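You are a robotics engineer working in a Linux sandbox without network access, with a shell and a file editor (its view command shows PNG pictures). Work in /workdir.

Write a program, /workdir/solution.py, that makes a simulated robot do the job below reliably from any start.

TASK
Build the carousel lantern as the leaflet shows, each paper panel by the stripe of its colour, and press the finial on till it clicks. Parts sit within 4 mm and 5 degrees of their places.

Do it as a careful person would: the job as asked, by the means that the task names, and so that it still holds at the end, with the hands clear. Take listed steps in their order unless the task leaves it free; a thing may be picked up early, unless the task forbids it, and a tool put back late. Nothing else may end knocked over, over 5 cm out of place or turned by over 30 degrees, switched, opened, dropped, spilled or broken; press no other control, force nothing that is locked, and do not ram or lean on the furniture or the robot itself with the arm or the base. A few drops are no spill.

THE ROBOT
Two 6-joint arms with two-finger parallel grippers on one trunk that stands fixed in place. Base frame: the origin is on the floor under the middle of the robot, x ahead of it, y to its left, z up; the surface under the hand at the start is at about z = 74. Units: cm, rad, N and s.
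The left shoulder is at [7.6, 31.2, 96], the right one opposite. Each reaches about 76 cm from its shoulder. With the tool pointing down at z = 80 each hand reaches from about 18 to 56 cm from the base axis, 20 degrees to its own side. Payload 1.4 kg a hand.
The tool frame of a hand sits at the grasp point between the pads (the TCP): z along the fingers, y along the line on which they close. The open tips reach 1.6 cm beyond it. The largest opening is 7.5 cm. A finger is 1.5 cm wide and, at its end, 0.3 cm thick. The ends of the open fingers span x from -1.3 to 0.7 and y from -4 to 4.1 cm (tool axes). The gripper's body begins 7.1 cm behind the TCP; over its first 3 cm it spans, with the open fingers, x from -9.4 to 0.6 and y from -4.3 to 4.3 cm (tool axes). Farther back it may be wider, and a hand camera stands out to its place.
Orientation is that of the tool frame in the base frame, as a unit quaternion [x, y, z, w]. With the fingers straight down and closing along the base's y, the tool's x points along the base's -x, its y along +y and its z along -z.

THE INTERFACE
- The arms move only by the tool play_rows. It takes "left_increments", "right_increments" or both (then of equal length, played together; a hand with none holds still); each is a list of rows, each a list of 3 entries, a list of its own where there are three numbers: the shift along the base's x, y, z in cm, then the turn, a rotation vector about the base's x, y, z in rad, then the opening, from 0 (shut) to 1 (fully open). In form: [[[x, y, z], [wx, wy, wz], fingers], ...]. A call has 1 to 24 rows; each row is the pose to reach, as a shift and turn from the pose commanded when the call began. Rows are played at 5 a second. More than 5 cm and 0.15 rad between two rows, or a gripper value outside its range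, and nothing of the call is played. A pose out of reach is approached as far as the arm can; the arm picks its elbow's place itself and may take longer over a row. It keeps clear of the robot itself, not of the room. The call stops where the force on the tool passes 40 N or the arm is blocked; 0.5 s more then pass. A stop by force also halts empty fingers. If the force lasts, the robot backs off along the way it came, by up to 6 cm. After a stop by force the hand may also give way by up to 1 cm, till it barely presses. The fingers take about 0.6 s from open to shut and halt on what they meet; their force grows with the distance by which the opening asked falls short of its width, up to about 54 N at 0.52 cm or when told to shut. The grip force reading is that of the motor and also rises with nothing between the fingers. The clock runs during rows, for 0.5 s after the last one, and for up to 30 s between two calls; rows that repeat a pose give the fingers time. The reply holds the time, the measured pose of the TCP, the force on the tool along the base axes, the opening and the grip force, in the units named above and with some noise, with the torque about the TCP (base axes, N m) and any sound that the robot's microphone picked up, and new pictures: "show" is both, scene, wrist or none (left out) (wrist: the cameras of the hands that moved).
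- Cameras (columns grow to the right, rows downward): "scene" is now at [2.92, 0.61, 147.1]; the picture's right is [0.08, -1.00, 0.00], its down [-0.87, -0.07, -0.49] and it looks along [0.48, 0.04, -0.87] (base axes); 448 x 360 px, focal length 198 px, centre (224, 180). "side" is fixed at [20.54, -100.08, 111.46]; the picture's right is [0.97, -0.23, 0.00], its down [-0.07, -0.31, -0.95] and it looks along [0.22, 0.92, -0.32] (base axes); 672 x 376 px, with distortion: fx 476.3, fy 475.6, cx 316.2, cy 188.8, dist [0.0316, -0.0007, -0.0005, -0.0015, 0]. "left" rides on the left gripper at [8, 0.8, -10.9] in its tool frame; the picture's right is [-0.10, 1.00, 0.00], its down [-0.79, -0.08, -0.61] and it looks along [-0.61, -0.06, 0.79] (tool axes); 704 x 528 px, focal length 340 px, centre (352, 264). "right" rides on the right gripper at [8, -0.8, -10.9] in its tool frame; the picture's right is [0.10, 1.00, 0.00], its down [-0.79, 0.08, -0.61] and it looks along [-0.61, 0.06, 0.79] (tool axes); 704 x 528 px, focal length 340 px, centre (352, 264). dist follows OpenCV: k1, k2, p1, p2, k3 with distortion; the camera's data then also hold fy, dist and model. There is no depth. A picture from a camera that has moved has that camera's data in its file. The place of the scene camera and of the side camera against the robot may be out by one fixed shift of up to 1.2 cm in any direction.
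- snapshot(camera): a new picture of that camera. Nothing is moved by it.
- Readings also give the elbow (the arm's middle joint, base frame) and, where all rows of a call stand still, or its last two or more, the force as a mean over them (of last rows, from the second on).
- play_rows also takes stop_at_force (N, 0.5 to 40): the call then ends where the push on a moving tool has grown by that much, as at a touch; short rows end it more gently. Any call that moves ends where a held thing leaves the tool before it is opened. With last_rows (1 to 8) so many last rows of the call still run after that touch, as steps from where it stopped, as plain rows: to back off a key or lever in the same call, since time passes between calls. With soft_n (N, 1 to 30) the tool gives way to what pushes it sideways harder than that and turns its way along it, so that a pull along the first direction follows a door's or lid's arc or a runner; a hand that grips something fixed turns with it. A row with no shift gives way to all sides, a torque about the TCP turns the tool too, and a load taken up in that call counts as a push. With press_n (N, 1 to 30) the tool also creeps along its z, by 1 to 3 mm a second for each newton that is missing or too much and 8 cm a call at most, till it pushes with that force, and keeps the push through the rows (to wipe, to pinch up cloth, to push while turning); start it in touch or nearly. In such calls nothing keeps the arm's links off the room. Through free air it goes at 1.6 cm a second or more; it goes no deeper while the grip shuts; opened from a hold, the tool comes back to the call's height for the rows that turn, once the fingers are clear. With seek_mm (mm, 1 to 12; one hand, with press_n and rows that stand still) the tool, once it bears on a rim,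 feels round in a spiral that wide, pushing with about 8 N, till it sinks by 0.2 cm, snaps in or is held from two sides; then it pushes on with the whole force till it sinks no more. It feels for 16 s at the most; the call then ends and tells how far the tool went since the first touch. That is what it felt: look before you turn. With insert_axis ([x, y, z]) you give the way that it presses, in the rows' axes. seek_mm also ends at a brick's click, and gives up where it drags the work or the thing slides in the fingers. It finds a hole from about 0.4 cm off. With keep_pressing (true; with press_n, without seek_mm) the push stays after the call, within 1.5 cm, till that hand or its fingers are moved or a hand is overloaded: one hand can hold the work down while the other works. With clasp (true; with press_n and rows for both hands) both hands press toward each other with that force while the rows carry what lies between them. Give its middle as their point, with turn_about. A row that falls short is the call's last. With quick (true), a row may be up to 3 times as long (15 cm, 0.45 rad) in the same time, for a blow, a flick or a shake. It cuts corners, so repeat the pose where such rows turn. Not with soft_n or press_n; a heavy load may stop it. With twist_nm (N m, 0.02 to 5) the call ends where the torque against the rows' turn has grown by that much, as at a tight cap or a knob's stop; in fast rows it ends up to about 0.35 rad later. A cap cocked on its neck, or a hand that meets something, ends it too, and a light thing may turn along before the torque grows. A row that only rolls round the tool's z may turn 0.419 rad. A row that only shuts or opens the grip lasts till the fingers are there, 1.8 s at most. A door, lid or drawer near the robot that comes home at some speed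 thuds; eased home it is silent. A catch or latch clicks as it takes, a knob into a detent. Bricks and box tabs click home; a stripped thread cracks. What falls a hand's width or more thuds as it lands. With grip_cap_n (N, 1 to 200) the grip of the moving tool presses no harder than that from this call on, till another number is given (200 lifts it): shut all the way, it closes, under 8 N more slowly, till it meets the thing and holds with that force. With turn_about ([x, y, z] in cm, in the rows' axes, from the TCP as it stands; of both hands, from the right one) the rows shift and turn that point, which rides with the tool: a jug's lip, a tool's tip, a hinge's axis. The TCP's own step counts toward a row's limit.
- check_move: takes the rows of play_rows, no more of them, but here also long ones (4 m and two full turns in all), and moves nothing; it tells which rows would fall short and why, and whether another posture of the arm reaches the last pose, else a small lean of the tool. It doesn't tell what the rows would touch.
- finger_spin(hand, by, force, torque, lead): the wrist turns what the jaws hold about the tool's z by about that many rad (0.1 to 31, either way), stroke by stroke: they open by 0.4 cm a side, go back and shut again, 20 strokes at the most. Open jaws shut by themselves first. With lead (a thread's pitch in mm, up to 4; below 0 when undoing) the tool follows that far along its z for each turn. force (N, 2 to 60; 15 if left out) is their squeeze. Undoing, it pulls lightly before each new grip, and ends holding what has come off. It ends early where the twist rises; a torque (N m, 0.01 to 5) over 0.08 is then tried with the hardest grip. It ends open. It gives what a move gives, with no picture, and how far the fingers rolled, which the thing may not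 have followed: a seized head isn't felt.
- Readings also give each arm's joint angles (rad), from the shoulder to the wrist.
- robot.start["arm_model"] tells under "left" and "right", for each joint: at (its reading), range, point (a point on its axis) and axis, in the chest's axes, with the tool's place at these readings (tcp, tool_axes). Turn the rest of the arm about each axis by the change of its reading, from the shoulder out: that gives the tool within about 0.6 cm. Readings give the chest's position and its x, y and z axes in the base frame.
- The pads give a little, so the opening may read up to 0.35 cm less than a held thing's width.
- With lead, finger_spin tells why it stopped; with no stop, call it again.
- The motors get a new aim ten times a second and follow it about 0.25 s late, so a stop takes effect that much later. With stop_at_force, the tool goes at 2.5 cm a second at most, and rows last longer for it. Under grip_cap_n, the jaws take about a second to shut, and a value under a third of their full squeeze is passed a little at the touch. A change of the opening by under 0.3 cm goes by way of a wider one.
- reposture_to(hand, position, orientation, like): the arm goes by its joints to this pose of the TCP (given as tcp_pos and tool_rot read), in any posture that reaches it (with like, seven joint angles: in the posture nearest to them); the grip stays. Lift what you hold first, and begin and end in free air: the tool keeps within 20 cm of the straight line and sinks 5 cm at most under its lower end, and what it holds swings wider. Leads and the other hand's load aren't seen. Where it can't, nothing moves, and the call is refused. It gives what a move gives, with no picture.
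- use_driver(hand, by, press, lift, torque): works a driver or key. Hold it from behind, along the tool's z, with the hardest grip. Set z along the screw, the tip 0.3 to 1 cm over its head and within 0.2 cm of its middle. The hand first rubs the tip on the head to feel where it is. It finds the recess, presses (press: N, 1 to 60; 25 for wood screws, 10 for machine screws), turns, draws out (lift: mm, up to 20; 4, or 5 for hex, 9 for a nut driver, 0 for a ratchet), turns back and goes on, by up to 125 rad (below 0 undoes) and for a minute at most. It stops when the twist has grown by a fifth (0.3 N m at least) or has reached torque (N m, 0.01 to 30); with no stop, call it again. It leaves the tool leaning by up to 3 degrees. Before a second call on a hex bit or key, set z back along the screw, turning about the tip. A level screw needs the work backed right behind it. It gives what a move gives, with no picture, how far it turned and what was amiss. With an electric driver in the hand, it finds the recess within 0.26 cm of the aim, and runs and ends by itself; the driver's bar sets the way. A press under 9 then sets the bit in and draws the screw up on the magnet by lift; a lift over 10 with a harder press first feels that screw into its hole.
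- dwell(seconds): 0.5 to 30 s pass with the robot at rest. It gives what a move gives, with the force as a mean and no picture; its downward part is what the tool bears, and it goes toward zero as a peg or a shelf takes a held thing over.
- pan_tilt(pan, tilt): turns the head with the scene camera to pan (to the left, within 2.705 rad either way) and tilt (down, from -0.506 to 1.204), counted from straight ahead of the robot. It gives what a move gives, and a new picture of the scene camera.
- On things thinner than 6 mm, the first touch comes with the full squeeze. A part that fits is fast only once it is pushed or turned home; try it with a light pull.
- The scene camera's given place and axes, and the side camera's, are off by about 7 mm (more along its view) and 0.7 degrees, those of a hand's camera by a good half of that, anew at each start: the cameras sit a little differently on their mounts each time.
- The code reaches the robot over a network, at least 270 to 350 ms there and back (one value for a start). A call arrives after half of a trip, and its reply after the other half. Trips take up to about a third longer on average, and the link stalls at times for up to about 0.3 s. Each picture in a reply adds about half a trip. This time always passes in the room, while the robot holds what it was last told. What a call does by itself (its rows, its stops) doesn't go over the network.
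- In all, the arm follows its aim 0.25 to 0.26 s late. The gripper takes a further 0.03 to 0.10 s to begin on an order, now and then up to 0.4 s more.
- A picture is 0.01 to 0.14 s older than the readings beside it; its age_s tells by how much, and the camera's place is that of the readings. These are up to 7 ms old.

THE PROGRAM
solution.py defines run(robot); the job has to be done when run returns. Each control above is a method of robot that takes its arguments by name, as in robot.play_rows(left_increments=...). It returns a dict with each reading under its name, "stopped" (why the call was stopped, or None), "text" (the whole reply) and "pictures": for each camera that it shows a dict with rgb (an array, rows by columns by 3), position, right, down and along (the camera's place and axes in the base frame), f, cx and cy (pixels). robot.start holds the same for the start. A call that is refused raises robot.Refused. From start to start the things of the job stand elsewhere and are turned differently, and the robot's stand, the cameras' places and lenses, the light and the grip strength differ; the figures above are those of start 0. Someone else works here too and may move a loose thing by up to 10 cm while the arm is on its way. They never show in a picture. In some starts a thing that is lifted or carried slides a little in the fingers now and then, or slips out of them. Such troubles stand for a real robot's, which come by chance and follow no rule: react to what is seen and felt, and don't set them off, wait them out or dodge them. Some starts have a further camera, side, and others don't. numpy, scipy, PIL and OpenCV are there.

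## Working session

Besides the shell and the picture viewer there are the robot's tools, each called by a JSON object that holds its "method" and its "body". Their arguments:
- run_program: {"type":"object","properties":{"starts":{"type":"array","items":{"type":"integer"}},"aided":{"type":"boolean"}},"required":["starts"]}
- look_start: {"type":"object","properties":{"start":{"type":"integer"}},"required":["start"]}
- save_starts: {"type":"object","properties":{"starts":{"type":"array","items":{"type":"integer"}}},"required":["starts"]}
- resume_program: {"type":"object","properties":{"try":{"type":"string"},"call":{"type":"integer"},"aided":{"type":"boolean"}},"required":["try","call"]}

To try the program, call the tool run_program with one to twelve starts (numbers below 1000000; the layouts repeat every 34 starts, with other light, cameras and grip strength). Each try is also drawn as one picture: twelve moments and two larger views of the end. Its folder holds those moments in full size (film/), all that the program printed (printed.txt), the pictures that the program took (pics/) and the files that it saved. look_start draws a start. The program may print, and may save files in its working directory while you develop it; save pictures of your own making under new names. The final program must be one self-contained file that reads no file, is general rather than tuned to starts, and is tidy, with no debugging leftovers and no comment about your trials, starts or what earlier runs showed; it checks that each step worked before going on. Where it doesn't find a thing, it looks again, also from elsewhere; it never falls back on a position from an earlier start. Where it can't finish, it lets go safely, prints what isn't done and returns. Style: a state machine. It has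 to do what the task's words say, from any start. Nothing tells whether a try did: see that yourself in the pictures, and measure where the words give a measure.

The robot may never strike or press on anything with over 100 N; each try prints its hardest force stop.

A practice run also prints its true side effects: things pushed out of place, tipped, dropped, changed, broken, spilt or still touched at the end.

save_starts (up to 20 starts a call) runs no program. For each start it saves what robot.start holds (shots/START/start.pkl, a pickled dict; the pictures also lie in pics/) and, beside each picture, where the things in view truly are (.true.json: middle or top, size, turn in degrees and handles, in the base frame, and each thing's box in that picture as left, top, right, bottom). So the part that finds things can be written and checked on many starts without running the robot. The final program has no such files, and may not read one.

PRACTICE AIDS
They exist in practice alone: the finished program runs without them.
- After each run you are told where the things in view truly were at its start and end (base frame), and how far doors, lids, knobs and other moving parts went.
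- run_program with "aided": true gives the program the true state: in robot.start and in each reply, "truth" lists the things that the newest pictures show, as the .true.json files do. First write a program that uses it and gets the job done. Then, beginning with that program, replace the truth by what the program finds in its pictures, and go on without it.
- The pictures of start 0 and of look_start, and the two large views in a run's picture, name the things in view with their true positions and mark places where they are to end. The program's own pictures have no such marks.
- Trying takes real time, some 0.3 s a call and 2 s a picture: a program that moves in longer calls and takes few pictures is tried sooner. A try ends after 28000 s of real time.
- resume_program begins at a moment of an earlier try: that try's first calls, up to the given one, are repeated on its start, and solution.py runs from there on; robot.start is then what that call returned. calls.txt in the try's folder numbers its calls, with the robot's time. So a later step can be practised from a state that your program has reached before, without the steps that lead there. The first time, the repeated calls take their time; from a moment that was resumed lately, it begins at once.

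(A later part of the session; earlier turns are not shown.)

```bash
cd /workdir; cat src/skills.py
```

```text
# ---------------------------------------------------------------- what the hands can do

ON_PART = np.array([0.2, 0.1, 0.15, 0.03, 0.05, 0.04])      # how well the open fingers are set, in the tool's axes
SQUEEZE = (0.06, 0.12, 0.06, 0.02, 0.02, 0.02)              # how a part shifts when the fingers shut on it
SETTLING = (0.08, 0.08, 0.15, 0.015, 0.015, 0.015)          # how a part shifts when it is let go
SWINGING = np.array([0.3, 0.3, 0.003, 1e-4, 1e-4, 0.06])    # how a thing strays when it is dragged by a handle
CLEAR = 0.6             # the height over a rim at which a part is lined up
GLANCE = 9.0            # this far from its goal a hand looks whether all is still as it was
MOVED = 0.8             # a thing that is off by more has been moved
VAGUE = 0.035           # a part whose tips are less sure than this is viewed from another side
LEAN, LEAN_BACK = 0.1, 0.26


class Trouble(Exception):
    """A step did not work out."""


class Changed(Trouble):
    """Things are not as they were when the step was planned."""


class Hands:
    """Moving, looking, taking and putting."""

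    def __init__(self, kit):
        self.kit, self.rig, self.world = kit, kit.rig, kit.world

    # ---- moving

    @staticmethod
    def path(arm, q):
        """A free path to a posture, which the robot does not refuse; None if there is none."""
        for _ in range(4):
            room = Room.now(arm)
            way = (room.route(arm.joints, q, SAFE) or room.route(arm.joints, q, TIGHT)) if room.gap(q) > -0.1 else None
            log('  path', arm.hand, way and len(way), 'gap', room.gap(q), 'from', room.gap(arm.joints))  #D
            path = way and room.paced(way)
            if path is None or arm.may_follow(path):
                return path
        return None

    def follow(self, arm, path, rest=1):
        if not arm.follow(path, rest):
            raise Trouble("the %s arm was stopped on its way" % arm.hand)
        arm.aim_anew()
        self.check_grip(arm)

    def take_view(self, arm, *wishes, **options):
        """Takes the arm's camera to the best view that it can get to; false if there is none."""
        self.spread(arm, OPEN)
        for _ in range(3):
            bars, q = len(arm.barred), best_view(arm, *wishes, **options)
            path = None if q is None else self.path(arm, q)
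            if path is not None:
                self.follow(arm, path, 2)
            if path is not None or len(arm.barred) == bars:
                break
        return path is not None

    def go(self, arm, q, is_wary=False):
        """Takes the arm to a posture by a free way; the other arm makes room if it has to."""
        path = self.path(arm, q)
        if path is None and self.rig.other(arm).held is None:
            self.rest(self.rig.other(arm))
            path = self.path(arm, q)
        if path is None:
            raise Trouble("the %s arm finds no way" % arm.hand)
        goal = arm.tool_at(q)
        far = max([0] + [k + 1 for k, point in enumerate(path) if distance(arm.tool_at(point), goal) > GLANCE])
        if is_wary and far > 2:
            self.follow(arm, path[:far])
            self.keep_watch(arm, *self.kit.loose_near(goal[:3, 3]))
            path = path[far:]
        self.follow(arm, path, 2)

    def rest(self, arm, aside=False):
        """Takes an arm up and out of the way: beside the trunk, or even out of the head's sight."""
        side = SIDE[arm.hand]
        tool = pose((13, 53 * side, 101), down(1.2 * side, 0.2)) if aside else pose((24, 38 * side, 108), down(0.0, 0.5))
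        path = self.path(arm, arm.joints_for(tool)) if distance(tool, arm.tool) > 2.0 else None
        if path is not None:
            self.follow(arm, path)

    def make_room(self, arm, *tools):
        """Sends the other arm away if it is near any of these poses."""
        partner = self.rig.other(arm)
        joints = [q for q in map(arm.joints_for, tools) if q is not None]
        if partner.held is None and any(balls_gap(arm.balls(q), partner.balls()) < 3.0 for q in joints):
            self.rest(partner)

    @staticmethod
    def withdraw(arm, opening=None):
        arm.glide([Room(arm, opening).way_out(arm.tool)], 0.9)

    def spread(self, arm, width):
        """Sets the opening of an empty hand, where there is room for that."""
        if abs(width - arm.grip) > 0.3:
            if width > arm.grip and Room(arm, width).gap(arm.joints) < 0.4:
                self.withdraw(arm, width)
            arm.fingers(width)

    def carry(self, arm, poses, step, free=False):
        """Takes the held part along straight lines through these poses."""
        if not arm.glide([T @ inv(arm.held.local) for T in poses], step, free):
            raise Trouble("the %s cannot be moved on" % arm.held.name)
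        self.check_grip(arm)

    # ---- looking

    def look(self, arm, *things):
        """Measures things with the arm's camera; tells for each whether it is there, or None if it is out of sight."""
        picture = self.rig.look(arm)
        return {thing: self.kit.spot(picture, thing) for thing in things}

    def keep_watch(self, arm, *things):
        """The same, while a plan relies on the loose things staying where they are."""
        before = {thing: thing.pose() for thing in things if thing in self.kit.loose()}
        found = self.look(arm, *things)
        for thing, T in before.items():
            if np.abs(thing.all_balls(thing.pose()) - thing.all_balls(T)).max() > MOVED:
                raise Changed("the %s has moved" % thing.name)
        return found

    def watch(self, arm, points, reach, wish, tools):
        """Sets the free hand's camera on the held part, out of the way of these poses of the hand that holds it."""
        watcher = self.rig.other(arm)
        joints = [q for q in map(arm.joints_for, tools) if q is not None]
        if self.take_view(watcher, points, reach, wish, [arm.held], np.vstack([arm.balls(q) for q in joints + [arm.joints]])):
            return [watcher]
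        log('NO WATCH')  #D
        self.make_room(arm, *tools)
        return []

    def watch_tips(self, arm, goal):
        """The same, to see the part go into its place, across the direction in which that is least sure."""
        part = arm.held
        tool, tips = goal @ inv(part.local), apply(goal, part.tips) + part.entry * UP
        points = np.vstack([around(tip + height * UP, 0.8) for tip in tips for height in (0.2, 2.0)])
        tools = [tool, backed_off(tool, 7.0), shifted(tool, (part.entry + HOVER) * UP)]
        return self.watch(arm, points, 18.0 + np.linalg.norm(tips[0] - tips.mean(0)), across(part.vagueness()[1]), tools)

    def view_flank(self, arm):
        """Measures the held part from the side, which the hand's own camera cannot do."""
        part, ahead = arm.held, arm.tool[:3, 1]
        points = apply(part.pose(), part.balls[::1 + len(part.balls) // 12, :3])
        for watcher in self.watch(arm, points, 24.0, lambda *way: 7.0 * (1.0 - (ray_of(*way) @ ahead) ** 2), []):
            self.look(watcher, part)
        self.look(arm, part)

    # ---- taking

    def check_grip(self, arm):
        part = arm.held
        if part is not None and arm.opening < 0.5 * part.width:
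            arm.held = None
            part.forget()
            raise Trouble("the %s has slipped out of the fingers" % part.name)

    def reach_round(self, arm, part, hold):
        """Sets the open fingers round a part that stands, lies or is held by the other hand."""
        opening, planned = part.width + part.spare, part.pose() @ hold
        things = [part.parent, part] if isinstance(part.parent, Body) else [part]
        is_passed = isinstance(part.parent, Arm)
        before = Room(arm, opening, partner=None if is_passed else NOBODY).way_out(planned)
        self.make_room(arm, planned, before)
        self.spread(arm, opening)
        self.go(arm, arm.joints_for(before), not is_passed)
        found = self.look(arm, *things)
        if not any(found.values()) or (found[part] is False and not part.is_stowed):
            things[-1 if not part.is_stowed else 0].is_missed = not is_passed
            raise Trouble("the %s is not seen where it was" % part.name)
        tool = part.pose() @ hold
        if distance(tool, planned) > 1.5 or angle(tool, planned) > 0.15:
            raise Changed("the %s has moved" % part.name)
        if not arm.glide([backed_off(tool, distance(before, planned) - 1.0), tool], 0.8):
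            raise Trouble("the hand does not get to the " + part.name)
        self.keep_watch(arm, *things)
        arm.settle(HERE, part.pose() @ hold, ON_PART, tries=6)
        log('set', show(inv(part.pose() @ hold) @ arm.tool))  #D
        if not arm.is_at(HERE, part.pose() @ hold, 3.2 * ON_PART):
            raise Trouble("the fingers do not get round the " + part.name)

    def grip(self, arm, part, hold):
        part.bad_holds.append(part.pose() @ hold)
        try:
            self.reach_round(arm, part, hold)
        except Changed:
            part.bad_holds.pop()
            raise
        arm.fingers(0.0, part.force)
        log('grip', part.name, arm.opening, arm.reply[arm.hand + '_grasp_force'])  #D
        if not max(0.5 * part.width, part.width - 0.45) < arm.opening < part.width + 0.3:
            raise Trouble("the fingers have missed the " + part.name)
        part.bad_holds.pop()

    def take(self, arm, part, hold):
        """Grips a part and lifts it free, or takes it over from the other hand."""
        self.grip(arm, part, hold)
        giver, lift = self.rig.other(arm), part.rise()
        is_passed = giver.held is part
        if is_passed:
            giver.fingers(part.width + part.spare)
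            giver.held = None
        else:
            part.home = part.pose()
        self.world.attach(part, arm)
        arm.held, part.is_stowed = part, False
        self.world.loosen(part, SQUEEZE, arm.tool)
        self.look(arm, part)
        if is_passed:
            self.withdraw(giver)
        else:
            self.carry(arm, [shifted(part.pose(), lift * UP)], 0.5)
        self.world.loosen(part, SLIDE, arm.tool)
        self.world.loosen(part, SQUEEZE, arm.tool)
        part.come_square(arm)
        self.look(arm, part)
        log('held', show(inv(hold) @ inv(part.local)))  #D

    def pass_on(self, giver, new_hold, meeting):
        part = giver.held
        self.make_room(giver, meeting @ inv(part.local))
        self.go(giver, giver.joints_for(meeting @ inv(part.local)))
        self.world.loosen(part, SLIDE, giver.tool)
        self.view_flank(giver)
        self.take(self.rig.other(giver), part, new_hold)

    def drag(self, carrier, goal):
        """Slides the rack or the base over the table, by something that sits in it; small parts are laid aside first."""
        for part in in_the_way(carrier, goal):
            _, arm, hold, _ = picks(part)[0]
            self.take(arm, part, hold)
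            self.set_down(arm, carrier.all_balls(goal))
        cost, *way = best_handle(carrier, goal)
        if cost == math.inf:
            raise Trouble("there is nothing to slide the %s by" % carrier.name)
        arm, handle, hold = way
        self.make_room(arm, goal @ handle.local @ hold)
        self.grip(arm, handle, hold)
        aim = shifted(goal @ inv(carrier.pose()) @ arm.tool, -0.3 * UP)
        for _ in range(3):
            start, tool = carrier.pose(), arm.tool
            has_gone = arm.glide([aim], 0.4, free=False)
            pivot = pose([*arm.tool[:2, 3], tool[2, 3]], rot_z(yaw_of(arm.tool @ inv(tool))))
            carrier.local = pivot @ pose(-tool[:3, 3]) @ start
            self.world.loosen(carrier, SWINGING, pivot)
            self.look(arm, carrier)
            carrier.slid = carrier.pose() @ inv(start) @ carrier.slid
            aim = shifted(aim, (goal - carrier.pose())[:3, 3])
            log('dragged', carrier.name, show(inv(goal) @ carrier.pose()), np.array(arm.reply[arm.hand + '_contact_force']))  #D
            if not has_gone or distance(carrier.pose(), goal) < 0.6 or distance(aim, arm.tool) > 5.0:
                break
        arm.relax()
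        arm.fingers(handle.width + handle.spare)
        self.withdraw(arm)
        self.world.loosen(carrier, 0.6 * SWINGING, pivot)
        self.look(arm, carrier)
        self.world.loosen(carrier, 0.6 * SWINGING, pivot)
        carrier.is_missed = True

    # ---- putting

    def measure(self, arms, goal):
        """Looks at the held part and its place; gives the place as it is now known."""
        part = arms[0].held
        for arm in reversed(arms):
            self.keep_watch(arm, *part.bearers(), part)
        self.check_grip(arms[0])
        return part.nearest_place(goal)

    def bring(self, arm, goal, slack):
        """Brings the held part over its place; gives the arms that see it, and the place."""
        part, hold = arm.held, inv(arm.held.local)
        low, high = (shifted(goal, height * UP) @ hold for height in part.heights(slack))
        self.make_room(arm, low, high)
        self.go(arm, arm.joints_for(high), True)
        self.world.loosen(part, SLIDE, arm.tool)
        goal = self.measure([arm], goal)
        arms = [arm] + self.watch_tips(arm, goal)
        goal = self.measure(arms, goal)
        if distance(hold, inv(part.local)) > 0.6 or angle(hold, inv(part.local)) > 0.08:
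            raise Changed("the %s has slid in the fingers" % part.name)
        return arms, goal

    def line_up(self, arms, goal, lead):
        """Sets the part's mouth on the arc that leads down to the rim of its place."""
        arm, part = arms[0], arms[0].held
        above = pose(part.entry * UP) @ lead
        self.carry(arm, [shifted(goal @ above, -CLEAR * arm.fall(part.local @ part.mouth))], 0.5, True)
        for k in range(3):
            goal = self.measure(arms, goal)
            log('  vague', 10 * part.vagueness()[0])  #D
            if k == 0 and part.vagueness()[0] > VAGUE:
                arms[1:] = self.watch_tips(arm, goal)
                goal = self.measure(arms, goal)
                log('  vague again', 10 * part.vagueness()[0])  #D
            target = part.local @ part.mouth, goal @ above @ part.mouth, part.aim, CLEAR
            log('  lined', 10 * (arm.miss(*target)[0] * part.aim)[:3], np.degrees((arm.miss(*target)[0] * part.aim)[3:]))  #D
            if arm.is_at(*target):
                break
            arm.settle(*target)
        return goal

    def lower_in(self, arms, goal, way, offset):
        """Lowers the part on to its place's rim and on, straight or with a small search; the soft arm gives way."""
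        arm, part = arms[0], arms[0].held
        goal = self.line_up(arms, goal, pose(offset))
        point, side = part.local @ part.mouth, goal[:3, 0]
        touch = arm.fall(point) * ((part.pose() @ part.mouth)[2, 3] - (goal @ part.mouth)[2, 3] - part.entry + 0.3)
        if way == "stir":
            spiral = [(0.1 + 0.02 * k) * rot_z(2.4 * k) @ side - (0.1 + 0.05 * k) * UP for k in range(10)]
            arm.feel(point, [touch, touch, *(touch + spiral), touch - UP], 0.6)
        elif way == "rock":
            swings = [0.25 * (-1) ** k * side - 0.17 * (k + 1) * UP for k in range(3)]
            arm.feel(point, [touch, touch, *(touch + swings), touch - 0.8 * UP], 0.25)
        else:
            arm.feel(point, [touch, touch - 0.6 * UP])
        return self.measure(arms, goal)

    def lean_in(self, arms, goal):
        """Dips one corner of a square tenon into its hole, then draws it into the hole's corner."""
        arm, part = arms[0], arms[0].held
        toward = unit(np.sign(goal[:3, :3].T @ (shoulder(arm.hand) - goal[:3, 3])) * [1.0, 1.0, 0.0])
        corner = part.mouth @ pose(0.85 * toward)

        def leaning(lean, back):
            return pose(-back * toward) @ corner @ pose(turn=rot(lean * np.cross(UP, toward))) @ inv(corner)

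        goal = self.line_up(arms, goal, leaning(LEAN, LEAN_BACK))
        steps = ((0.5, LEAN, LEAN_BACK), (0.6, LEAN, -0.2), (1.1, 0.5 * LEAN, -0.1))
        self.carry(arm, [goal @ pose((part.entry - depth) * UP) @ leaning(*how) for depth, *how in steps], 0.15)
        return self.measure(arms, goal)

    def can_lean(self, arm, goal):
        """Whether the arm has room to lean the held part a little toward itself."""
        part = arm.held
        axis = np.cross(UP, unit((shoulder(arm.hand) - goal[:3, 3]) * [1.0, 1.0, 0.0]))
        tool = pose(goal[:3, 3] + part.entry * UP, rot(LEAN * axis) @ goal[:3, :3]) @ inv(part.local)
        return effort(Room(arm), tool, shifted(tool, -UP), shifted(tool, UP)) < math.inf

    def lift_out(self, arm, goal, clearance):
        """Lifts the held part straight up until its tips are this far over the rim."""
        part = arm.held
        lowest = (apply(part.pose(), part.tips) - apply(goal, part.tips))[:, 2].min()
        if lowest < part.entry + clearance - 0.3:
            rises = (part.entry + share * clearance - lowest for share in (1.0, 0.6, 0.3))
            goals = [shifted(part.pose(), rise * UP) for rise in rises]
            self.carry(arm, [next((T for T in goals if arm.line([T @ inv(part.local)], 0.4)), goals[0])], 0.4)

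    def let_go(self, arm, parent):
        part = arm.held
        arm.relax()
        arm.fingers(part.width + part.spare / 2)
        self.world.attach(part, parent)
        arm.held, part.is_missed = None, parent is None
        self.world.loosen(part, SETTLING)
        self.withdraw(arm)

    def set_down(self, arm, shunned=NOBODY):
        """Lays the held part down, away from these balls, so that it can be taken again."""
        part, goal = arm.held, resting_place(arm, shunned)
        if goal is None:
            if not part.may_lie:
                raise Trouble("the %s cannot be put back" % part.name)
            self.put_down_here(arm)
            return
        hold, above = inv(part.local), shifted(goal, part.lift * UP)
        self.make_room(arm, goal @ hold, above @ hold)
        self.go(arm, arm.joints_for(above @ hold), True)
        self.keep_watch(arm, *self.kit.loose_near(goal[:3, 3]), part)
        arm.settle(part.local, above, part.aim)
        self.carry(arm, [goal], 0.4)
        self.let_go(arm, None if part.may_lie else self.kit.rack)
        part.is_stowed = not part.may_lie

    def put_down_here(self, arm):
        """Lowers the held part straight on to whatever is under it; it is never let go from a height."""
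        room, part = Room.now(arm), arm.held
        free = itertools.takewhile(lambda T: room.gap_at(T) > -0.1, (shifted(arm.tool, -0.5 * k * UP) for k in range(80)))
        goal = [arm.tool, *free][-1] @ part.local
        if moved_balls(goal, part.balls)[:, 2].min() > TABLE_Z + 4.0:
            raise Trouble("there is no room to lay the %s down" % part.name)
        self.carry(arm, [goal], 0.6)
        self.let_go(arm, None)

    def come_clear(self, arm):
        """Gets a hand out of whatever it was doing."""
        part = arm.held
        if part is not None:
            self.check_grip(arm)
            for goal in part.places():
                if np.hypot(*(part.pose() - goal)[:2, 3]) < 3.0 and tilt_of(part.pose()) < 0.4:
                    self.lift_out(arm, goal, HOVER)
        elif arm.grip == 0.0:
            arm.relax()
            arm.fingers(arm.opening + 2.0)
            self.withdraw(arm)
        elif Room(arm).gap(arm.joints) < SAFE - 0.3:
            self.withdraw(arm)


# ---------------------------------------------------------------- looking for things

HEAD_POSES = ((0.0, 1.05), (0.4, 0.95), (-0.4, 0.95))
BASE_VIEWS = ((34, -45, 40), (27, -85, 45), (27, -10, 35))      # distance, azimuth of the left camera, slant


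class Search:
    """The looking round with the head and with the hands' cameras."""

    def __init__(self, hands):
        self.hands, self.kit, self.rig = hands, hands.kit, hands.rig

    def from_above(self, pan, tilt):
        for arm in self.rig.arms:
            self.hands.rest(arm, aside=True)
        self.rig.call("pan_tilt", pan=pan, tilt=tilt)
        return self.rig.look_from_above()

    def view(self, arm, points, reach, wish, thing):
        """Takes a picture of some points from well above the table, and measures the thing and all that is loose."""
        if not self.hands.take_view(arm, points, reach, wish, [thing], lowest=TABLE_Z + 10):
            return None, None
        picture = self.rig.look(arm)
        loose = self.kit.loose()
        found = {other: self.kit.spot(picture, other) for other in loose + [thing] * (thing not in loose)}
        return picture, found[thing]

    def close_look(self, thing, point, wish):
        """The same, by whichever hand is nearer."""
        size = float(np.clip(np.abs(thing.balls[:, :2]).max(), 1.8, 9.0))
        for arm in sorted(self.rig.arms, key=lambda arm: -SIDE[arm.hand] * point[1]):
            if arm.held is None:
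                self.hands.make_room(arm, pose(point + 12 * UP, down(0.0, 0.5)))
                picture, found = self.view(arm, around(point, size), 20.0 + 1.3 * size, wish, thing)
                if picture is not None:
                    return picture, found
        return None, None

    def make_sure(self, part, is_seen):
        """Views a placed part from more sides while it is not seen or seems to be off; tells whether it was seen."""
        outward = part.middle() - self.kit.base.pose()[:3, 3]
        facing = math.atan2(-outward[1], -outward[0]) if np.hypot(*outward[:2]) > 5.0 else 0.0
        for turn in (-0.7, 0.7):
            if not (is_seen and part.is_right()):
                self.kit.world.loosen(part, 2 * UNNOTICED)
                is_seen |= bool(self.close_look(part, part.middle(), liking(facing + turn, 45 * DEGREE, 0.5))[1])
        return is_seen

    def overview(self):
        """Finds the big things with the head; true once the base and the rack are known."""
        kit = self.kit
        for pan, tilt in HEAD_POSES:
            picture = self.from_above(pan, tilt)
            for thing in (kit.base, kit.rack, kit.leaflet, kit.table, kit.tray, kit.frame):
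                if not thing.is_known():
                    kit.discover(picture, thing)
            if all(thing.is_known() for thing in (kit.base, kit.rack, kit.table)):
                break
        return all(thing.is_known() or self.find(thing) for thing in (kit.base, kit.rack))

    def calibrate(self):
        """Each hand sees the base from three sides, which tells how far off its arm and its camera are."""
        base = self.kit.base
        for arm in self.rig.arms:
            for reach, azimuth, slant in BASE_VIEWS:
                wish = liking(azimuth * SIDE[arm.hand] * DEGREE, slant * DEGREE)
                self.view(arm, around(base.pose()[:3, 3], 8.0), reach, wish, base)
            self.hands.rest(arm)

    def read_rack(self):
        """Measures the rack and tells the panels in it apart."""
        rack = self.kit.rack
        for azimuth in (-0.3, 0.4, -0.9):
            picture, found = self.close_look(rack, rack.pose()[:3, 3] + 3 * UP, liking(azimuth, 40 * DEGREE))
            if found:
                self.kit.sort_panels(picture)
                return True
        return False

    def leads(self, thing, chances):
        """Where to look for a thing: where it was, where the head sees colours like its own, and where it may hide."""
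        if thing.is_known() or thing.last_seen is not None:
            yield thing.middle() if thing.is_known() else thing.last_seen
        picture = self.from_above(*HEAD_POSES[0])
        chances.rule_out(picture, 0.15)
        if self.kit.discover(picture, thing):
            yield thing.middle()
        for k, T in itertools.zip_longest(range(14), self.kit.guesses(picture, thing)[:4]):
            if T is not None and chances.is_open(thing.middle(T)):
                yield thing.middle(T)
            yield from [chances.best_spot()] * (k > 0)

    def bear_out(self, thing):
        """Views a thing from other sides until its pose is sure; false if it is not borne out."""
        rays = [] if thing.hint is None else [thing.hint[1]]
        for slant in (30, 50, 35, 45, 25, 40):
            if not thing.is_sure():
                picture, found = self.close_look(thing, thing.middle(), unlike(rays, slant * DEGREE))
                if found is False:
                    return False
                rays += [] if picture is None else [unit(thing.middle() - picture.camera.pose()[:3, 3])]
        return thing.hint is None

    def find(self, thing):
        """Follows the leads until the thing is found."""
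        chances = Chances(self.kit, thing)
        for point in self.leads(thing, chances):
            log('find', thing.name, np.array(point))  #D
            picture, found = self.close_look(thing, point, unlike([]))
            if found and self.bear_out(thing):
                thing.is_missed = False
                return True
            if (found is not None or thing.hint) and thing.is_known() and isinstance(thing, Part):
                thing.forget()
            chances.note_try(point)
            if picture is not None:
                chances.rule_out(picture, 0.1 ** picture.overlooks(chances.points))
        return False


class Chances:
    """How likely a thing that is not found is to be at each free spot of the table."""

    def __init__(self, kit, thing):
        self.thing, self.points = thing, kit.free_spots(thing, 3.0)
        middle, radius = (kit.usual_place(thing), 34.0) if thing.last_seen is None else (thing.last_seen, 14.0)
        reach = cdist(self.points, [shoulder(hand) for hand in HANDS]).min(1)
        self.weights = 1.0 / (1.0 + (cdist(self.points, [middle])[:, 0] / radius) ** 6 + (reach / 74.0) ** 40)
        self.tried = []

    def rule_out(self, picture, factors):
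        corners = np.vstack([around(point, 1.2) for point in self.points])
        seen = picture.frames(corners) & ~picture.hidden(corners, self.thing)
        self.weights *= np.where(seen.reshape(-1, 5).mean(1) > 0.7, factors, 1.0)

    def note_try(self, point):
        self.tried.append(point)
        self.weights[np.linalg.norm(self.points - point, axis=1) < 5.0] *= 0.3

    def is_open(self, point):
        return all(np.linalg.norm(point - other) > 4.0 for other in self.tried)

    def best_spot(self):
        return self.points[(self.weights ** 0.5 * (np.exp(-np.square(cdist(self.points, self.points) / 9.0)) @ self.weights)).argmax()]
```

```bash
cd /workdir; cat src/job.py src/choice.py
```

```text
# ---------------------------------------------------------------- the job, as a state machine

State = enum.Enum("State", "SURVEY CHOOSE FIND MAKE_WAY TAKE PASS_ON BRING FIT SEAT CLICK RELEASE CHECK "
                           "DRAW_NEAR TIDY INSPECT RECOVER SET_DOWN GIVE_UP PARK DONE")
PATIENCE = 7.0      # the setbacks allowed for one part
SLACKS = ((0.0, 0.0), (0.05, 2.0), (0.5, 8.0), (1.0, 12.0))      # how far a placing is skimped, and the cost of that
TRIES = 6           # the tries at a hole before the part is lifted and viewed anew


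class Job:
    """Each state is a method that does one step, checks it, and gives the next state."""

    def __init__(self, robot):
        self.rig = Rig(robot)
        self.kit = Kit(self.rig)
        self.hands = Hands(self.kit)
        self.search = Search(self.hands)
        self.part, self.sought, self.plan = None, None, None
        self.arms, self.goal, self.slack, self.tries = [], None, 0.0, 0
        self.is_surveyed, self.searched = False, set()
        self.setbacks, self.failures = collections.Counter(), 0      # for each part, and in the present hold
        self.trouble = None

    def run(self):
        state = State.SURVEY
        while state is not State.DONE:
            log('==', state.name, self.part and self.part.name, 'cpu', _time.process_time())  #D
            try:
                state = getattr(self, state.name.lower())()
            except Exception as trouble:
                log('TROUBLE', repr(trouble) if isinstance(trouble, Trouble) else _tb.format_exc())  #D
                state = self.after_trouble(state, trouble)
        self.report()

    def after_trouble(self, state, trouble):
        if state in (State.GIVE_UP, State.PARK):
            return State.PARK if state is State.GIVE_UP else State.DONE
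        self.trouble = trouble
        self.setbacks[self.part] += 0.4 if isinstance(trouble, Changed) else 1.0
        self.failures += state in (State.FIT, State.SEAT, State.CLICK) and not isinstance(trouble, Changed)
        return State.RECOVER if self.setbacks[self.part] < PATIENCE else State.GIVE_UP

    def holder(self):
        return next((arm for arm in self.rig.arms if arm.held is not None), None)

    def has_clicked(self):
        return self.part is self.kit.finial and self.rig.has_clicked

    def report(self):
        left = [part.name for part in self.kit.to_do()]
        if left:
            print("Not done: %s (%s)." % (", ".join(left), self.trouble))
        else:
            print("The lantern is built and the finial has clicked.")
        if self.rack_is_off():
            print("Not done: the rack is not back in its place.")

    def rack_is_off(self):
        rack = self.kit.rack
        return rack.is_known() and distance(rack.slid @ rack.pose(), rack.pose()) > 2.5

    # ---- getting ready

    def survey(self):
        if not self.search.overview():
            raise Trouble("the base or the rack is not found")
        self.search.calibrate()
        if not self.search.read_rack():
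            self.search.find(self.kit.rack)
            raise Trouble("the rack is not seen clearly")
        self.is_surveyed = True
        return State.CHOOSE

    def choose(self):
        """Picks the next part, the hand for it and the grip."""
        kit = self.kit
        parts = kit.next_parts()
        if not parts:
            return State.TIDY
        if self.part not in parts:
            self.part = parts[0]
        missing = [thing for thing in (kit.base, kit.rack) if thing.is_missed]
        missing += [thing for thing in kit.loose() if isinstance(thing, Part) and thing not in self.searched
                    and (not thing.is_known() or thing.hint or (thing in parts and not thing.is_sure()))]
        missing += [part for part in parts if not part.is_known() or part.hint or part.is_missed]
        if missing:
            self.sought = missing[0]
            return State.FIND
        parts = sorted(parts, key=lambda part: (part is not self.part or not self.setbacks[part], part.pose()[0, 3]))
        for part in parts:
            cost, *plan = Placing(part, part.next_places()).best_pick()
            log('pick', part.name, cost, plan and plan[0].hand)  #D
            if cost < math.inf:
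                self.part, self.plan = part, plan
                return State.TAKE
        self.part = parts[0]
        return State.MAKE_WAY

    def find(self):
        self.searched.add(self.sought)
        if not self.search.find(self.sought) and (self.sought in self.kit.next_parts() or self.sought.is_missed):
            self.setbacks[self.part] += 2.0
            raise Trouble("the %s is not found" % self.sought.name)
        return State.CHOOSE

    def make_way(self):
        """No hand can do the part as things stand: the rack or the base is slid a little, or the part is laid nearer."""
        kit, part = self.kit, self.part
        if Placing(part, part.next_places()).least_cost() == math.inf:
            carrier, goal = kit.base, best_slide(kit.base, lambda: hardest_placing(kit), 5.0)
        else:
            carrier, goal = kit.rack, best_slide(kit.rack, lambda: Placing(part, part.next_places()).best_pick()[0], 8.0)
        if goal is None:
            starts = [] if part.is_stowed else picks(part)
            if not starts:
                part.is_missed = True
                raise Trouble("no hand can bring the %s to its place" % part.name)
            self.plan = starts[0][1:3]
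            return State.TAKE
        self.setbacks[part] += 0.4
        self.hands.drag(carrier, goal)
        return State.CHOOSE if self.setbacks[part] < PATIENCE else State.GIVE_UP

    def draw_near(self):
        """With the spindle as a handle, draws the base to where all the rest can be placed."""
        goal = best_slide(self.kit.base, lambda: hardest_placing(self.kit), 5.0)
        if goal is not None:
            self.hands.drag(self.kit.base, goal)
        return State.CHOOSE

    # ---- one part

    def take(self):
        arm, hold = self.plan
        self.failures = 0
        self.hands.take(arm, self.part, hold)
        return State.BRING

    def bring(self):
        arm, part = self.holder(), self.part
        placing, hold = Placing(part, part.next_places()), inv(part.local)
        for self.slack, risk in SLACKS:
            cost, goal = placing.direct(arm, hold, self.slack)
            if cost < math.inf:
                break
        way = placing.best_way([(0.0, arm, hold)], (cost + risk + 4.0 * self.failures,))
        log('way', cost, way[0], len(way), 'slack', self.slack)  #D
        if len(way) > 1:
            self.plan = way[3:]
            return State.PASS_ON
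        if cost == math.inf:
            return State.SET_DOWN
        self.arms, self.goal = self.hands.bring(arm, goal, self.slack)
        self.tries, self.rig.has_clicked = 0, False
        return State.FIT

    def pass_on(self):
        self.setbacks[self.part] += 0.3
        self.hands.pass_on(self.holder(), *self.plan)
        self.failures = 0
        return State.BRING if self.setbacks[self.part] < PATIENCE else State.GIVE_UP

    def fit(self):
        """One try at getting the part's tips into their place."""
        arm, part = self.arms[0], self.part
        way = part.ways_in[self.tries % len(part.ways_in)]
        if way == "lean" and self.hands.can_lean(arm, self.goal):
            self.goal = self.hands.lean_in(self.arms, self.goal)
        else:
            offset = 0.15 * (self.tries > 1) * rot_z(RANDOM.uniform(0.0, 2 * math.pi))[0]
            self.goal = self.hands.lower_in(self.arms, self.goal, "stir" if way == "lean" else way, offset)
        log('>> FIT', way, part.name, show(inv(self.goal @ pose(part.entry * UP) @ part.mouth) @ part.pose() @ part.mouth), np.array(part.over(self.goal)))  #D
        if part.is_in(self.goal) or self.has_clicked():
            return State.SEAT
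        self.tries += 1
        if self.tries == TRIES:
            raise Trouble("the %s does not go into its place" % part.name)
        self.hands.lift_out(arm, self.goal, 1.2 - 0.3 * self.slack)
        self.kit.world.loosen(part, SLIDE, arm.tool)
        return State.FIT

    def seat(self):
        """Lowers the part to the bottom of its place, a few centimetres at a time."""
        arm, part = self.arms[0], self.part
        low = part.heights(self.slack)[0]
        height = part.over(self.goal)[1] - low
        aim = height - 3.2 if height > 4.0 else -0.2
        self.hands.carry(arm, [shifted(self.goal, (low + aim) * UP)], 0.5 if height > 4.0 else 0.3)
        self.goal = self.hands.measure(self.arms, self.goal)
        if part is self.kit.finial:
            return State.CLICK
        if aim < 0.0 and part.over(self.goal)[1] > low + 0.25:
            arm.press(part.local, 3.0)
            self.goal = self.hands.measure(self.arms, self.goal)
        aside, now = part.over(self.goal)
        log('>> SEAT', part.name, show(inv(self.goal) @ part.pose()), aside, now, np.array(arm.reply[arm.hand + '_contact_force']))  #D
        if aside > 0.6 or now - low > (height - 1.0 if aim > 0.0 else 0.45):
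            raise Trouble("the %s sticks on its way down" % part.name)
        return State.SEAT if aim > 0.0 else State.RELEASE

    def click(self):
        for force in (4.0, 8.0, 12.0, 17.0):
            if not self.has_clicked():
                self.arms[0].press(self.part.local, force)
        if not self.has_clicked():
            raise Trouble("the finial does not click")
        return State.RELEASE

    def release(self):
        self.hands.let_go(self.arms[0], self.kit.base)
        return State.CHECK

    def check(self):
        """Sees whether the part stays in its place with the hand away."""
        part = self.part
        is_seen = any([self.hands.look(arm, *part.bearers(), part)[part] for arm in self.arms])
        is_seen = self.search.make_sure(part, is_seen)
        log('>> CHECK', part.name, is_seen, show(inv(part.nearest_place(part.pose())) @ part.pose()))  #D
        if not self.has_clicked() and not (is_seen and part.is_right()):
            part.is_missed = not is_seen
            raise Trouble("the %s does not sit right" % part.name)
        self.kit.fix(part)
        return State.DRAW_NEAR if part is self.kit.spindle else State.CHOOSE

    # ---- the end

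    def tidy(self):
        """Slides the rack back, if it was drawn far."""
        rack, self.part = self.kit.rack, None
        if not self.rack_is_off():
            return State.INSPECT
        if not self.search.find(rack):
            raise Trouble("the rack is not found")
        goals = [between(rack.pose(), inv(rack.slid) @ rack.pose(), share) for share in (1.0, 0.85, 0.7, 0.55)]
        goal = next((T for T in goals if not in_the_way(rack, T) and best_handle(rack, T)[0] < math.inf), None)
        if goal is None:
            return State.INSPECT
        self.setbacks[None] += 1.0
        self.hands.drag(rack, goal)
        return State.TIDY if self.setbacks[None] < PATIENCE else State.INSPECT

    def inspect(self):
        """A last look at the whole lantern, from both sides."""
        kit = self.kit
        parts = [part for part in kit.panels + [kit.frame, kit.finial] if part.is_placed]
        for arm in self.rig.arms:
            wish = liking(-0.8 * SIDE[arm.hand], 60 * DEGREE)
            picture, _ = self.search.view(arm, around(kit.base.pose()[:3, 3] + 10 * UP, 8.0), 34.0, wish, kit.base)
            for part in parts if picture is not None else ():
                picture.locate(part)
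            self.hands.rest(arm)
        for part in parts:
            self.search.make_sure(part, True)
            log('>> END', part.name, show(inv(part.nearest_place(part.pose())) @ part.pose()))  #D
            if not part.is_right(0.0):
                part.is_placed, self.trouble = False, "it has shifted since it was placed"
        return State.PARK

    def recover(self):
        if self.has_clicked():
            self.kit.fix(self.part)
            return State.CHOOSE if self.holder() is None else State.RELEASE
        for arm in self.rig.arms:
            self.hands.come_clear(arm)
        if not self.is_surveyed:
            return State.SURVEY
        if self.holder() is None:
            return State.CHOOSE
        if self.failures:
            self.search.close_look(self.kit.base, self.kit.base.pose()[:3, 3], liking(None, 50 * DEGREE))
        return State.BRING if self.holder().held is self.part else State.SET_DOWN

    def set_down(self):
        """The part is of no use in this grip: it is laid down, to be taken anew."""
        self.setbacks[self.part] += 1.0
        self.hands.set_down(self.holder())
        return State.CHOOSE if self.setbacks[self.part] < PATIENCE else State.GIVE_UP

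    def give_up(self):
        """Lets go of all, as gently as can be."""
        hands = self.hands
        if self.has_clicked() and self.holder() is not None:
            hands.let_go(self.holder(), self.kit.base)
        steps = (hands.come_clear, hands.set_down, hands.put_down_here, hands.rest, hands.put_down_here)
        for arm, step in itertools.product(self.rig.arms, steps):
            if arm.held is not None or step == hands.come_clear:
                with contextlib.suppress(Trouble):
                    step(arm)
        if self.is_surveyed and self.part is not None and self.part not in (self.kit.spindle, self.kit.frame): log('SKIP', self.part.name); [s.remove(self.part) for s in self.kit.steps if self.part in s and s.__class__ is list]; self.part = None; return State.CHOOSE  #D
        return State.PARK

    def park(self):
        for arm in self.rig.arms:
            self.hands.rest(arm)
        return State.DONE


def run(robot):
    robot = instrument(robot)  #D
    Job(robot).run()


# ---------------------------------------------------------------- choosing hands and grips

NOBODY = np.zeros((0, 4))
PASSING = 5.0      # the cost of passing a part from hand to hand
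MEETING = np.array([36.0, 0.0, 102.0])
SLIPS = [pose(UP + sign * np.array(shift), rot_y(sign * turn)) @ pose(-UP)      # how a hold may turn out
         for shift, turn in (((0.5, 0, 0), 0.0), ((0, 0, 0.4), 0.0), ((0, 0, 0), 0.08)) for sign in (-1, 1)]


def effort(room, *tools, lenient=False):
    """A cost for having the tool at all these poses; infinite where it cannot be."""
    joints = [room.arm.joints_for(T) for T in tools]
    cost = max(strain(room.arm, q, 0.025 if lenient else 0.055) for q in joints)
    for q in joints if cost < math.inf else ():
        gap = room.gap(q)
        if gap < (-0.15 if lenient else 0.05):
            return math.inf
        cost += 1.5 * max(0.0, 0.8 - gap)
    return cost


def picks(part):
    """The ways in which the part can be taken, the best first: cost, arm, hold and grip.

    A hold is the tool's pose in the part's frame.
    """
    found = []
    for arm in part.kit.rig.arms:
        room = Room(arm, part.width + part.spare, ignore=[part], partner=NOBODY)
        for grip, turn in itertools.product(part.grips, part.turns):
            tool = part.pose() @ turn @ grip.pose
            if arm.margin(arm.joints_for(tool)) > 0.0:
                cost = effort(room, tool, backed_off(tool), shifted(tool, part.rise() * UP))
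                cost += sum(4.0 for bad in part.bad_holds if distance(bad, tool) < 2.0 and angle(bad, tool) < 0.35)
                if cost < math.inf:
                    found.append((cost + grip.cost, arm, turn @ grip.pose, grip))
    return sorted(found, key=lambda option: option[0])


class Placing:
    """The ways in which the hands can get a part to one of some places."""

    def __init__(self, part, places):
        self.part, self.places, self.rig = part, places, part.kit.rig
        self.rooms = {arm: Room(arm, part.width + part.spare / 2, ignore=[part], partner=NOBODY) for arm in self.rig.arms}
        self.hands = {arm: arm.hand_balls(part.width + part.spare) for arm in self.rig.arms}
        self.by_grip = {}
        self.holder = part.parent if isinstance(part.parent, Arm) else None

    def price(self, arm, tool, slack):
        low, high = (shifted(tool, height * UP) for height in self.part.heights(slack))
        return effort(self.rooms[arm], low, backed_off(low, 2.5), high, lenient=slack > 0.0) + self.part.awkwardness(tool)

    def direct(self, arm, hold, slack=0.0):
        """The least cost of placing the part with this hold, and the part's pose then."""
        goals = [place @ turn for place in self.places for turn in self.part.turns]
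        return cheapest([(self.price(arm, goal @ hold, slack), goal) for goal in goals])

    def cost(self, arm, grip):
        """The same for a grip that is yet to be taken; it is dearer if a small slip would spoil it."""
        if (arm, grip) not in self.by_grip:
            hold = self.part.squared(grip.pose)
            cost, goal = self.direct(arm, hold)
            spoilt = [self.price(arm, goal @ hold @ slip, 1.0) == math.inf for slip in SLIPS if cost < math.inf]
            self.by_grip[arm, grip] = cost + 2.5 * sum(spoilt)
        return self.by_grip[arm, grip]

    def least_cost(self, enough=2.5):
        """The cost of placing the part in the best grip for that, or in one that is good enough."""
        least = math.inf
        for grip, arm in itertools.product(sorted(self.part.grips, key=lambda grip: grip.cost), self.rig.arms):
            if least > enough:
                least = min(least, self.cost(arm, grip))
        return least

    def passing(self, starts, limit=math.inf):
        """The best way on from one of these (cost, arm, hold) by the other hand.

        Gives the cost, that arm and hold, the other hand's hold and the part's pose when it is passed.
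        """
        part, best, tried = self.part, (limit,), 0
        if min((start[0] for start in starts), default=math.inf) + PASSING >= limit:
            return (math.inf,)
        pairs = [(cost + PASSING + grip.cost + self.cost(self.rig.other(arm), grip), arm, hold, turn @ grip.pose)
                 for cost, arm, hold in starts for grip in part.grips for turn in part.turns[::1 + part.sides // 12]]
        for cost, arm, hold, new_hold in sorted(pairs, key=lambda pair: pair[0])[:4000]:
            if cost + 1.0 >= best[0] or tried > 40:
                break
            if self.has_room(arm, hold, new_hold):
                price, *meeting = self.meeting(arm, hold, new_hold)
                best, tried = cheapest([best, (cost + price, arm, hold, new_hold, *meeting)]), tried + 1
        return best if len(best) > 1 else (math.inf,)

    def passing_twice(self, starts):
        """The same, where the part has to come back to the first hand in a new hold."""
        new_holds = [turn @ grip.pose for grip in self.part.grips for turn in self.part.turns[::1 + self.part.sides // 6]]
        for cost, arm, hold in starts[:8] if self.least_cost() < math.inf else ():
            middles = [(cost + PASSING, self.rig.other(arm), new) for new in new_holds if self.has_room(arm, hold, new)]
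            for _ in range(3 + 12 // len(starts)):
                best = self.passing(middles)
                if best[0] == math.inf:
                    break
                price, *meeting = self.meeting(arm, hold, best[2])
                if price < math.inf:
                    return best[0] + price, arm, hold, best[2], *meeting
                middles = [middle for middle in middles if middle[2] is not best[2]]
        return (math.inf,)

    def has_room(self, giver, hold, new_hold):
        """Whether both hands can have hold of the part at once, and each can back off; a planned hold needs more room."""
        need = 1.15 if giver is self.holder else 1.5
        return all(balls_gap(moved_balls(backed_off(hold, one), self.hands[giver]),
                             moved_balls(backed_off(new_hold, two), self.hands[self.rig.other(giver)])) > need
                   for one, two in ((0.0, 0.0), (0.0, BACK_OFF), (BACK_OFF, 0.0)))

    def meeting(self, giver, hold, new_hold):
        """The best pose of the part for the other hand to take it in: cost and pose."""
        taker, part, is_real = self.rig.other(giver), self.part, giver is self.holder
        easy = [down(-0.9 * SIDE[arm.hand], 0.8) @ T[:3, :3].T for arm, T in ((giver, hold), (taker, new_hold))]
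        mean = Rotation.from_matrix(easy).mean().as_matrix()
        options = []
        for scatter in RANDOM.normal(size=(300, 6)).clip(-2, 2) * [4.0, 4.0, 3.0, 0.5, 0.5, 0.5]:
            T = pose(MEETING + scatter[:3], rot(scatter[3:]) @ mean) @ pose(-(hold[:3, 3] + new_hold[:3, 3]) / 2)
            cost = strain(giver, giver.joints_for(T @ hold)) + 0.6 * tilt_of(T)
            if cost < math.inf:
                options.append((cost + strain(taker, taker.joints_for(T @ new_hold)), T))
        for cost, T in sorted(options, key=lambda option: option[0])[:25]:
            for arm, mine, theirs in ((giver, hold, new_hold), (taker, new_hold, hold)):
                if cost < math.inf:
                    waiting = self.rig.other(arm)
                    partner = waiting.balls(waiting.joints_for(T @ theirs), waiting.hand_balls(part.width))
                    room = Room(arm, part.width + part.spare, ignore=[part], partner=partner + [0, 0, 0, 0.15 - 0.35 * is_real])
                    cost += effort(room, T @ mine, backed_off(T @ mine), lenient=is_real)
            if cost < math.inf and self.rooms[giver].solids.gap(moved_balls(T, part.balls)) > 2.0:
                return cost, T
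        return (math.inf,)

    def best_way(self, starts, direct):
        best = cheapest([direct, self.passing(starts, direct[0])])
        return best if best[0] < math.inf else self.passing_twice(starts)

    def best_pick(self):
        """The best way to begin: cost, arm and hold."""
        starts = picks(self.part)
        direct = cheapest([(cost + self.cost(arm, grip), arm, hold) for cost, arm, hold, grip in starts])
        return self.best_way([start[:3] for start in starts[:60]], direct)[:3]


def resting_place(arm, shunned):
    """Where the arm can lay its part down: on a free spot away from these balls, or else where it was taken."""
    part, hold, kit = arm.held, inv(arm.held.local), arm.held.kit
    room = Room(arm, part.width + part.spare / 2, ignore=[part], partner=NOBODY)
    others, points = kit.beside(part), kit.grid(6.0)
    points = points[np.argsort(np.linalg.norm(points - arm.tool[:3, 3], axis=1))[:40 * part.may_lie]]
    spots = [T for T in kit.resting_poses(part, part.rests[-1][::4], points)
             if others.gap(moved_balls(shifted(T, UP), part.balls)) > 0.7
             and balls_gap(moved_balls(T, part.balls), shunned) > 6.0]
    for places in (spots, [part.home]):
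        tools = [place @ turn @ hold for place in places for turn in part.turns]
        _, *tool = cheapest([(effort(room, T, backed_off(T, 2.5), shifted(T, part.lift * UP), lenient=True), T) for T in tools])
        if tool:
            return tool[0] @ part.local
    return None


# ---------------------------------------------------------------- choosing how to slide the rack or the base

SLIDES = sorted(((x, y, 0.0) for x in np.arange(-12.0, 3.0, 2.0) for y in np.arange(-10.0, 11.0, 2.5) if x or y),
                key=np.linalg.norm)


def in_the_way(carrier, goal):
    """The things that the carrier would run into when it is slid to this pose; the table, if it would leave that."""
    kit, here = carrier.kit, carrier.all_balls(carrier.pose())
    shares = np.linspace(0.0, 1.0, int(distance(carrier.pose(), goal)) + 2)[1:]
    swept = np.vstack([carrier.all_balls(between(carrier.pose(), goal, share)) for share in shares])
    found = [kit.table] * bool(kit.on_the_table(carrier.all_balls(goal)[:, :3]).mean() < 0.9)
    for thing in kit.world.things():
        solids, rise = Solids([(thing.shape, thing.pose())]), [0, 0, 1.5 * (thing in (kit.table, kit.trunk)), 0]
        if not thing.rides_on(carrier) and solids.gap(swept + rise) < min(solids.gap(here + rise) - 0.05, 1.0):
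            found.append(thing)
    return found


def best_handle(carrier, goal):
    """The best way to drag the carrier to this pose by something that sits in it: cost, arm, handle and hold."""
    options = []
    for handle in (member for member, _ in carrier.family() if member.is_snug and member.parent is carrier):
        for cost, arm, hold, _ in picks(handle)[:40]:
            for share in (0.5, 1.0, 1.15):
                with supposing(carrier, between(carrier.pose(), goal, share)):
                    room, tool = Room(arm, handle.width + handle.spare, ignore=[handle], partner=NOBODY), handle.pose() @ hold
                    cost += effort(room, tool, backed_off(tool)) / 3
            options.append((cost + 0.5 * (tool[2, 3] - TABLE_Z), arm, handle, hold))
    return cheapest(options)


def best_slide(carrier, hardship, enough):
    """Where to slide the carrier so that the hardship (a cost) is least; None if it is best left where it is."""
    options = [(hardship(), None)]
    for shift in SLIDES if options[0][0] > enough else ():
        price, goal = 1.0 + 0.5 * np.linalg.norm(shift), shifted(carrier.pose(), shift)
        if price + enough / 2 > cheapest(options)[0]:
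            break
        blockers = in_the_way(carrier, goal)
        if all(thing in carrier.kit.loose() and thing.is_small for thing in blockers):
            with supposing(carrier, goal):
                cost = price + 6.0 * len(blockers) + hardship()
            log('  slide', carrier.name, np.array(shift), cost, len(blockers))  #D
            if cost < cheapest(options)[0] and best_handle(carrier, goal)[0] < math.inf and all(map(picks, blockers)):
                options.append((cost, goal))
    return cheapest(options)[1]


def hardest_placing(kit):
    """The cost of the hardest of all placings that are yet to come."""
    worst = 0.0
    with contextlib.ExitStack() as built:
        for part in kit.to_do():
            place = part.next_places()[0]
            if worst < math.inf:
                worst = max(worst, Placing(part, [place]).least_cost())
            built.enter_context(supposing(part, place, True))
    return worst
```

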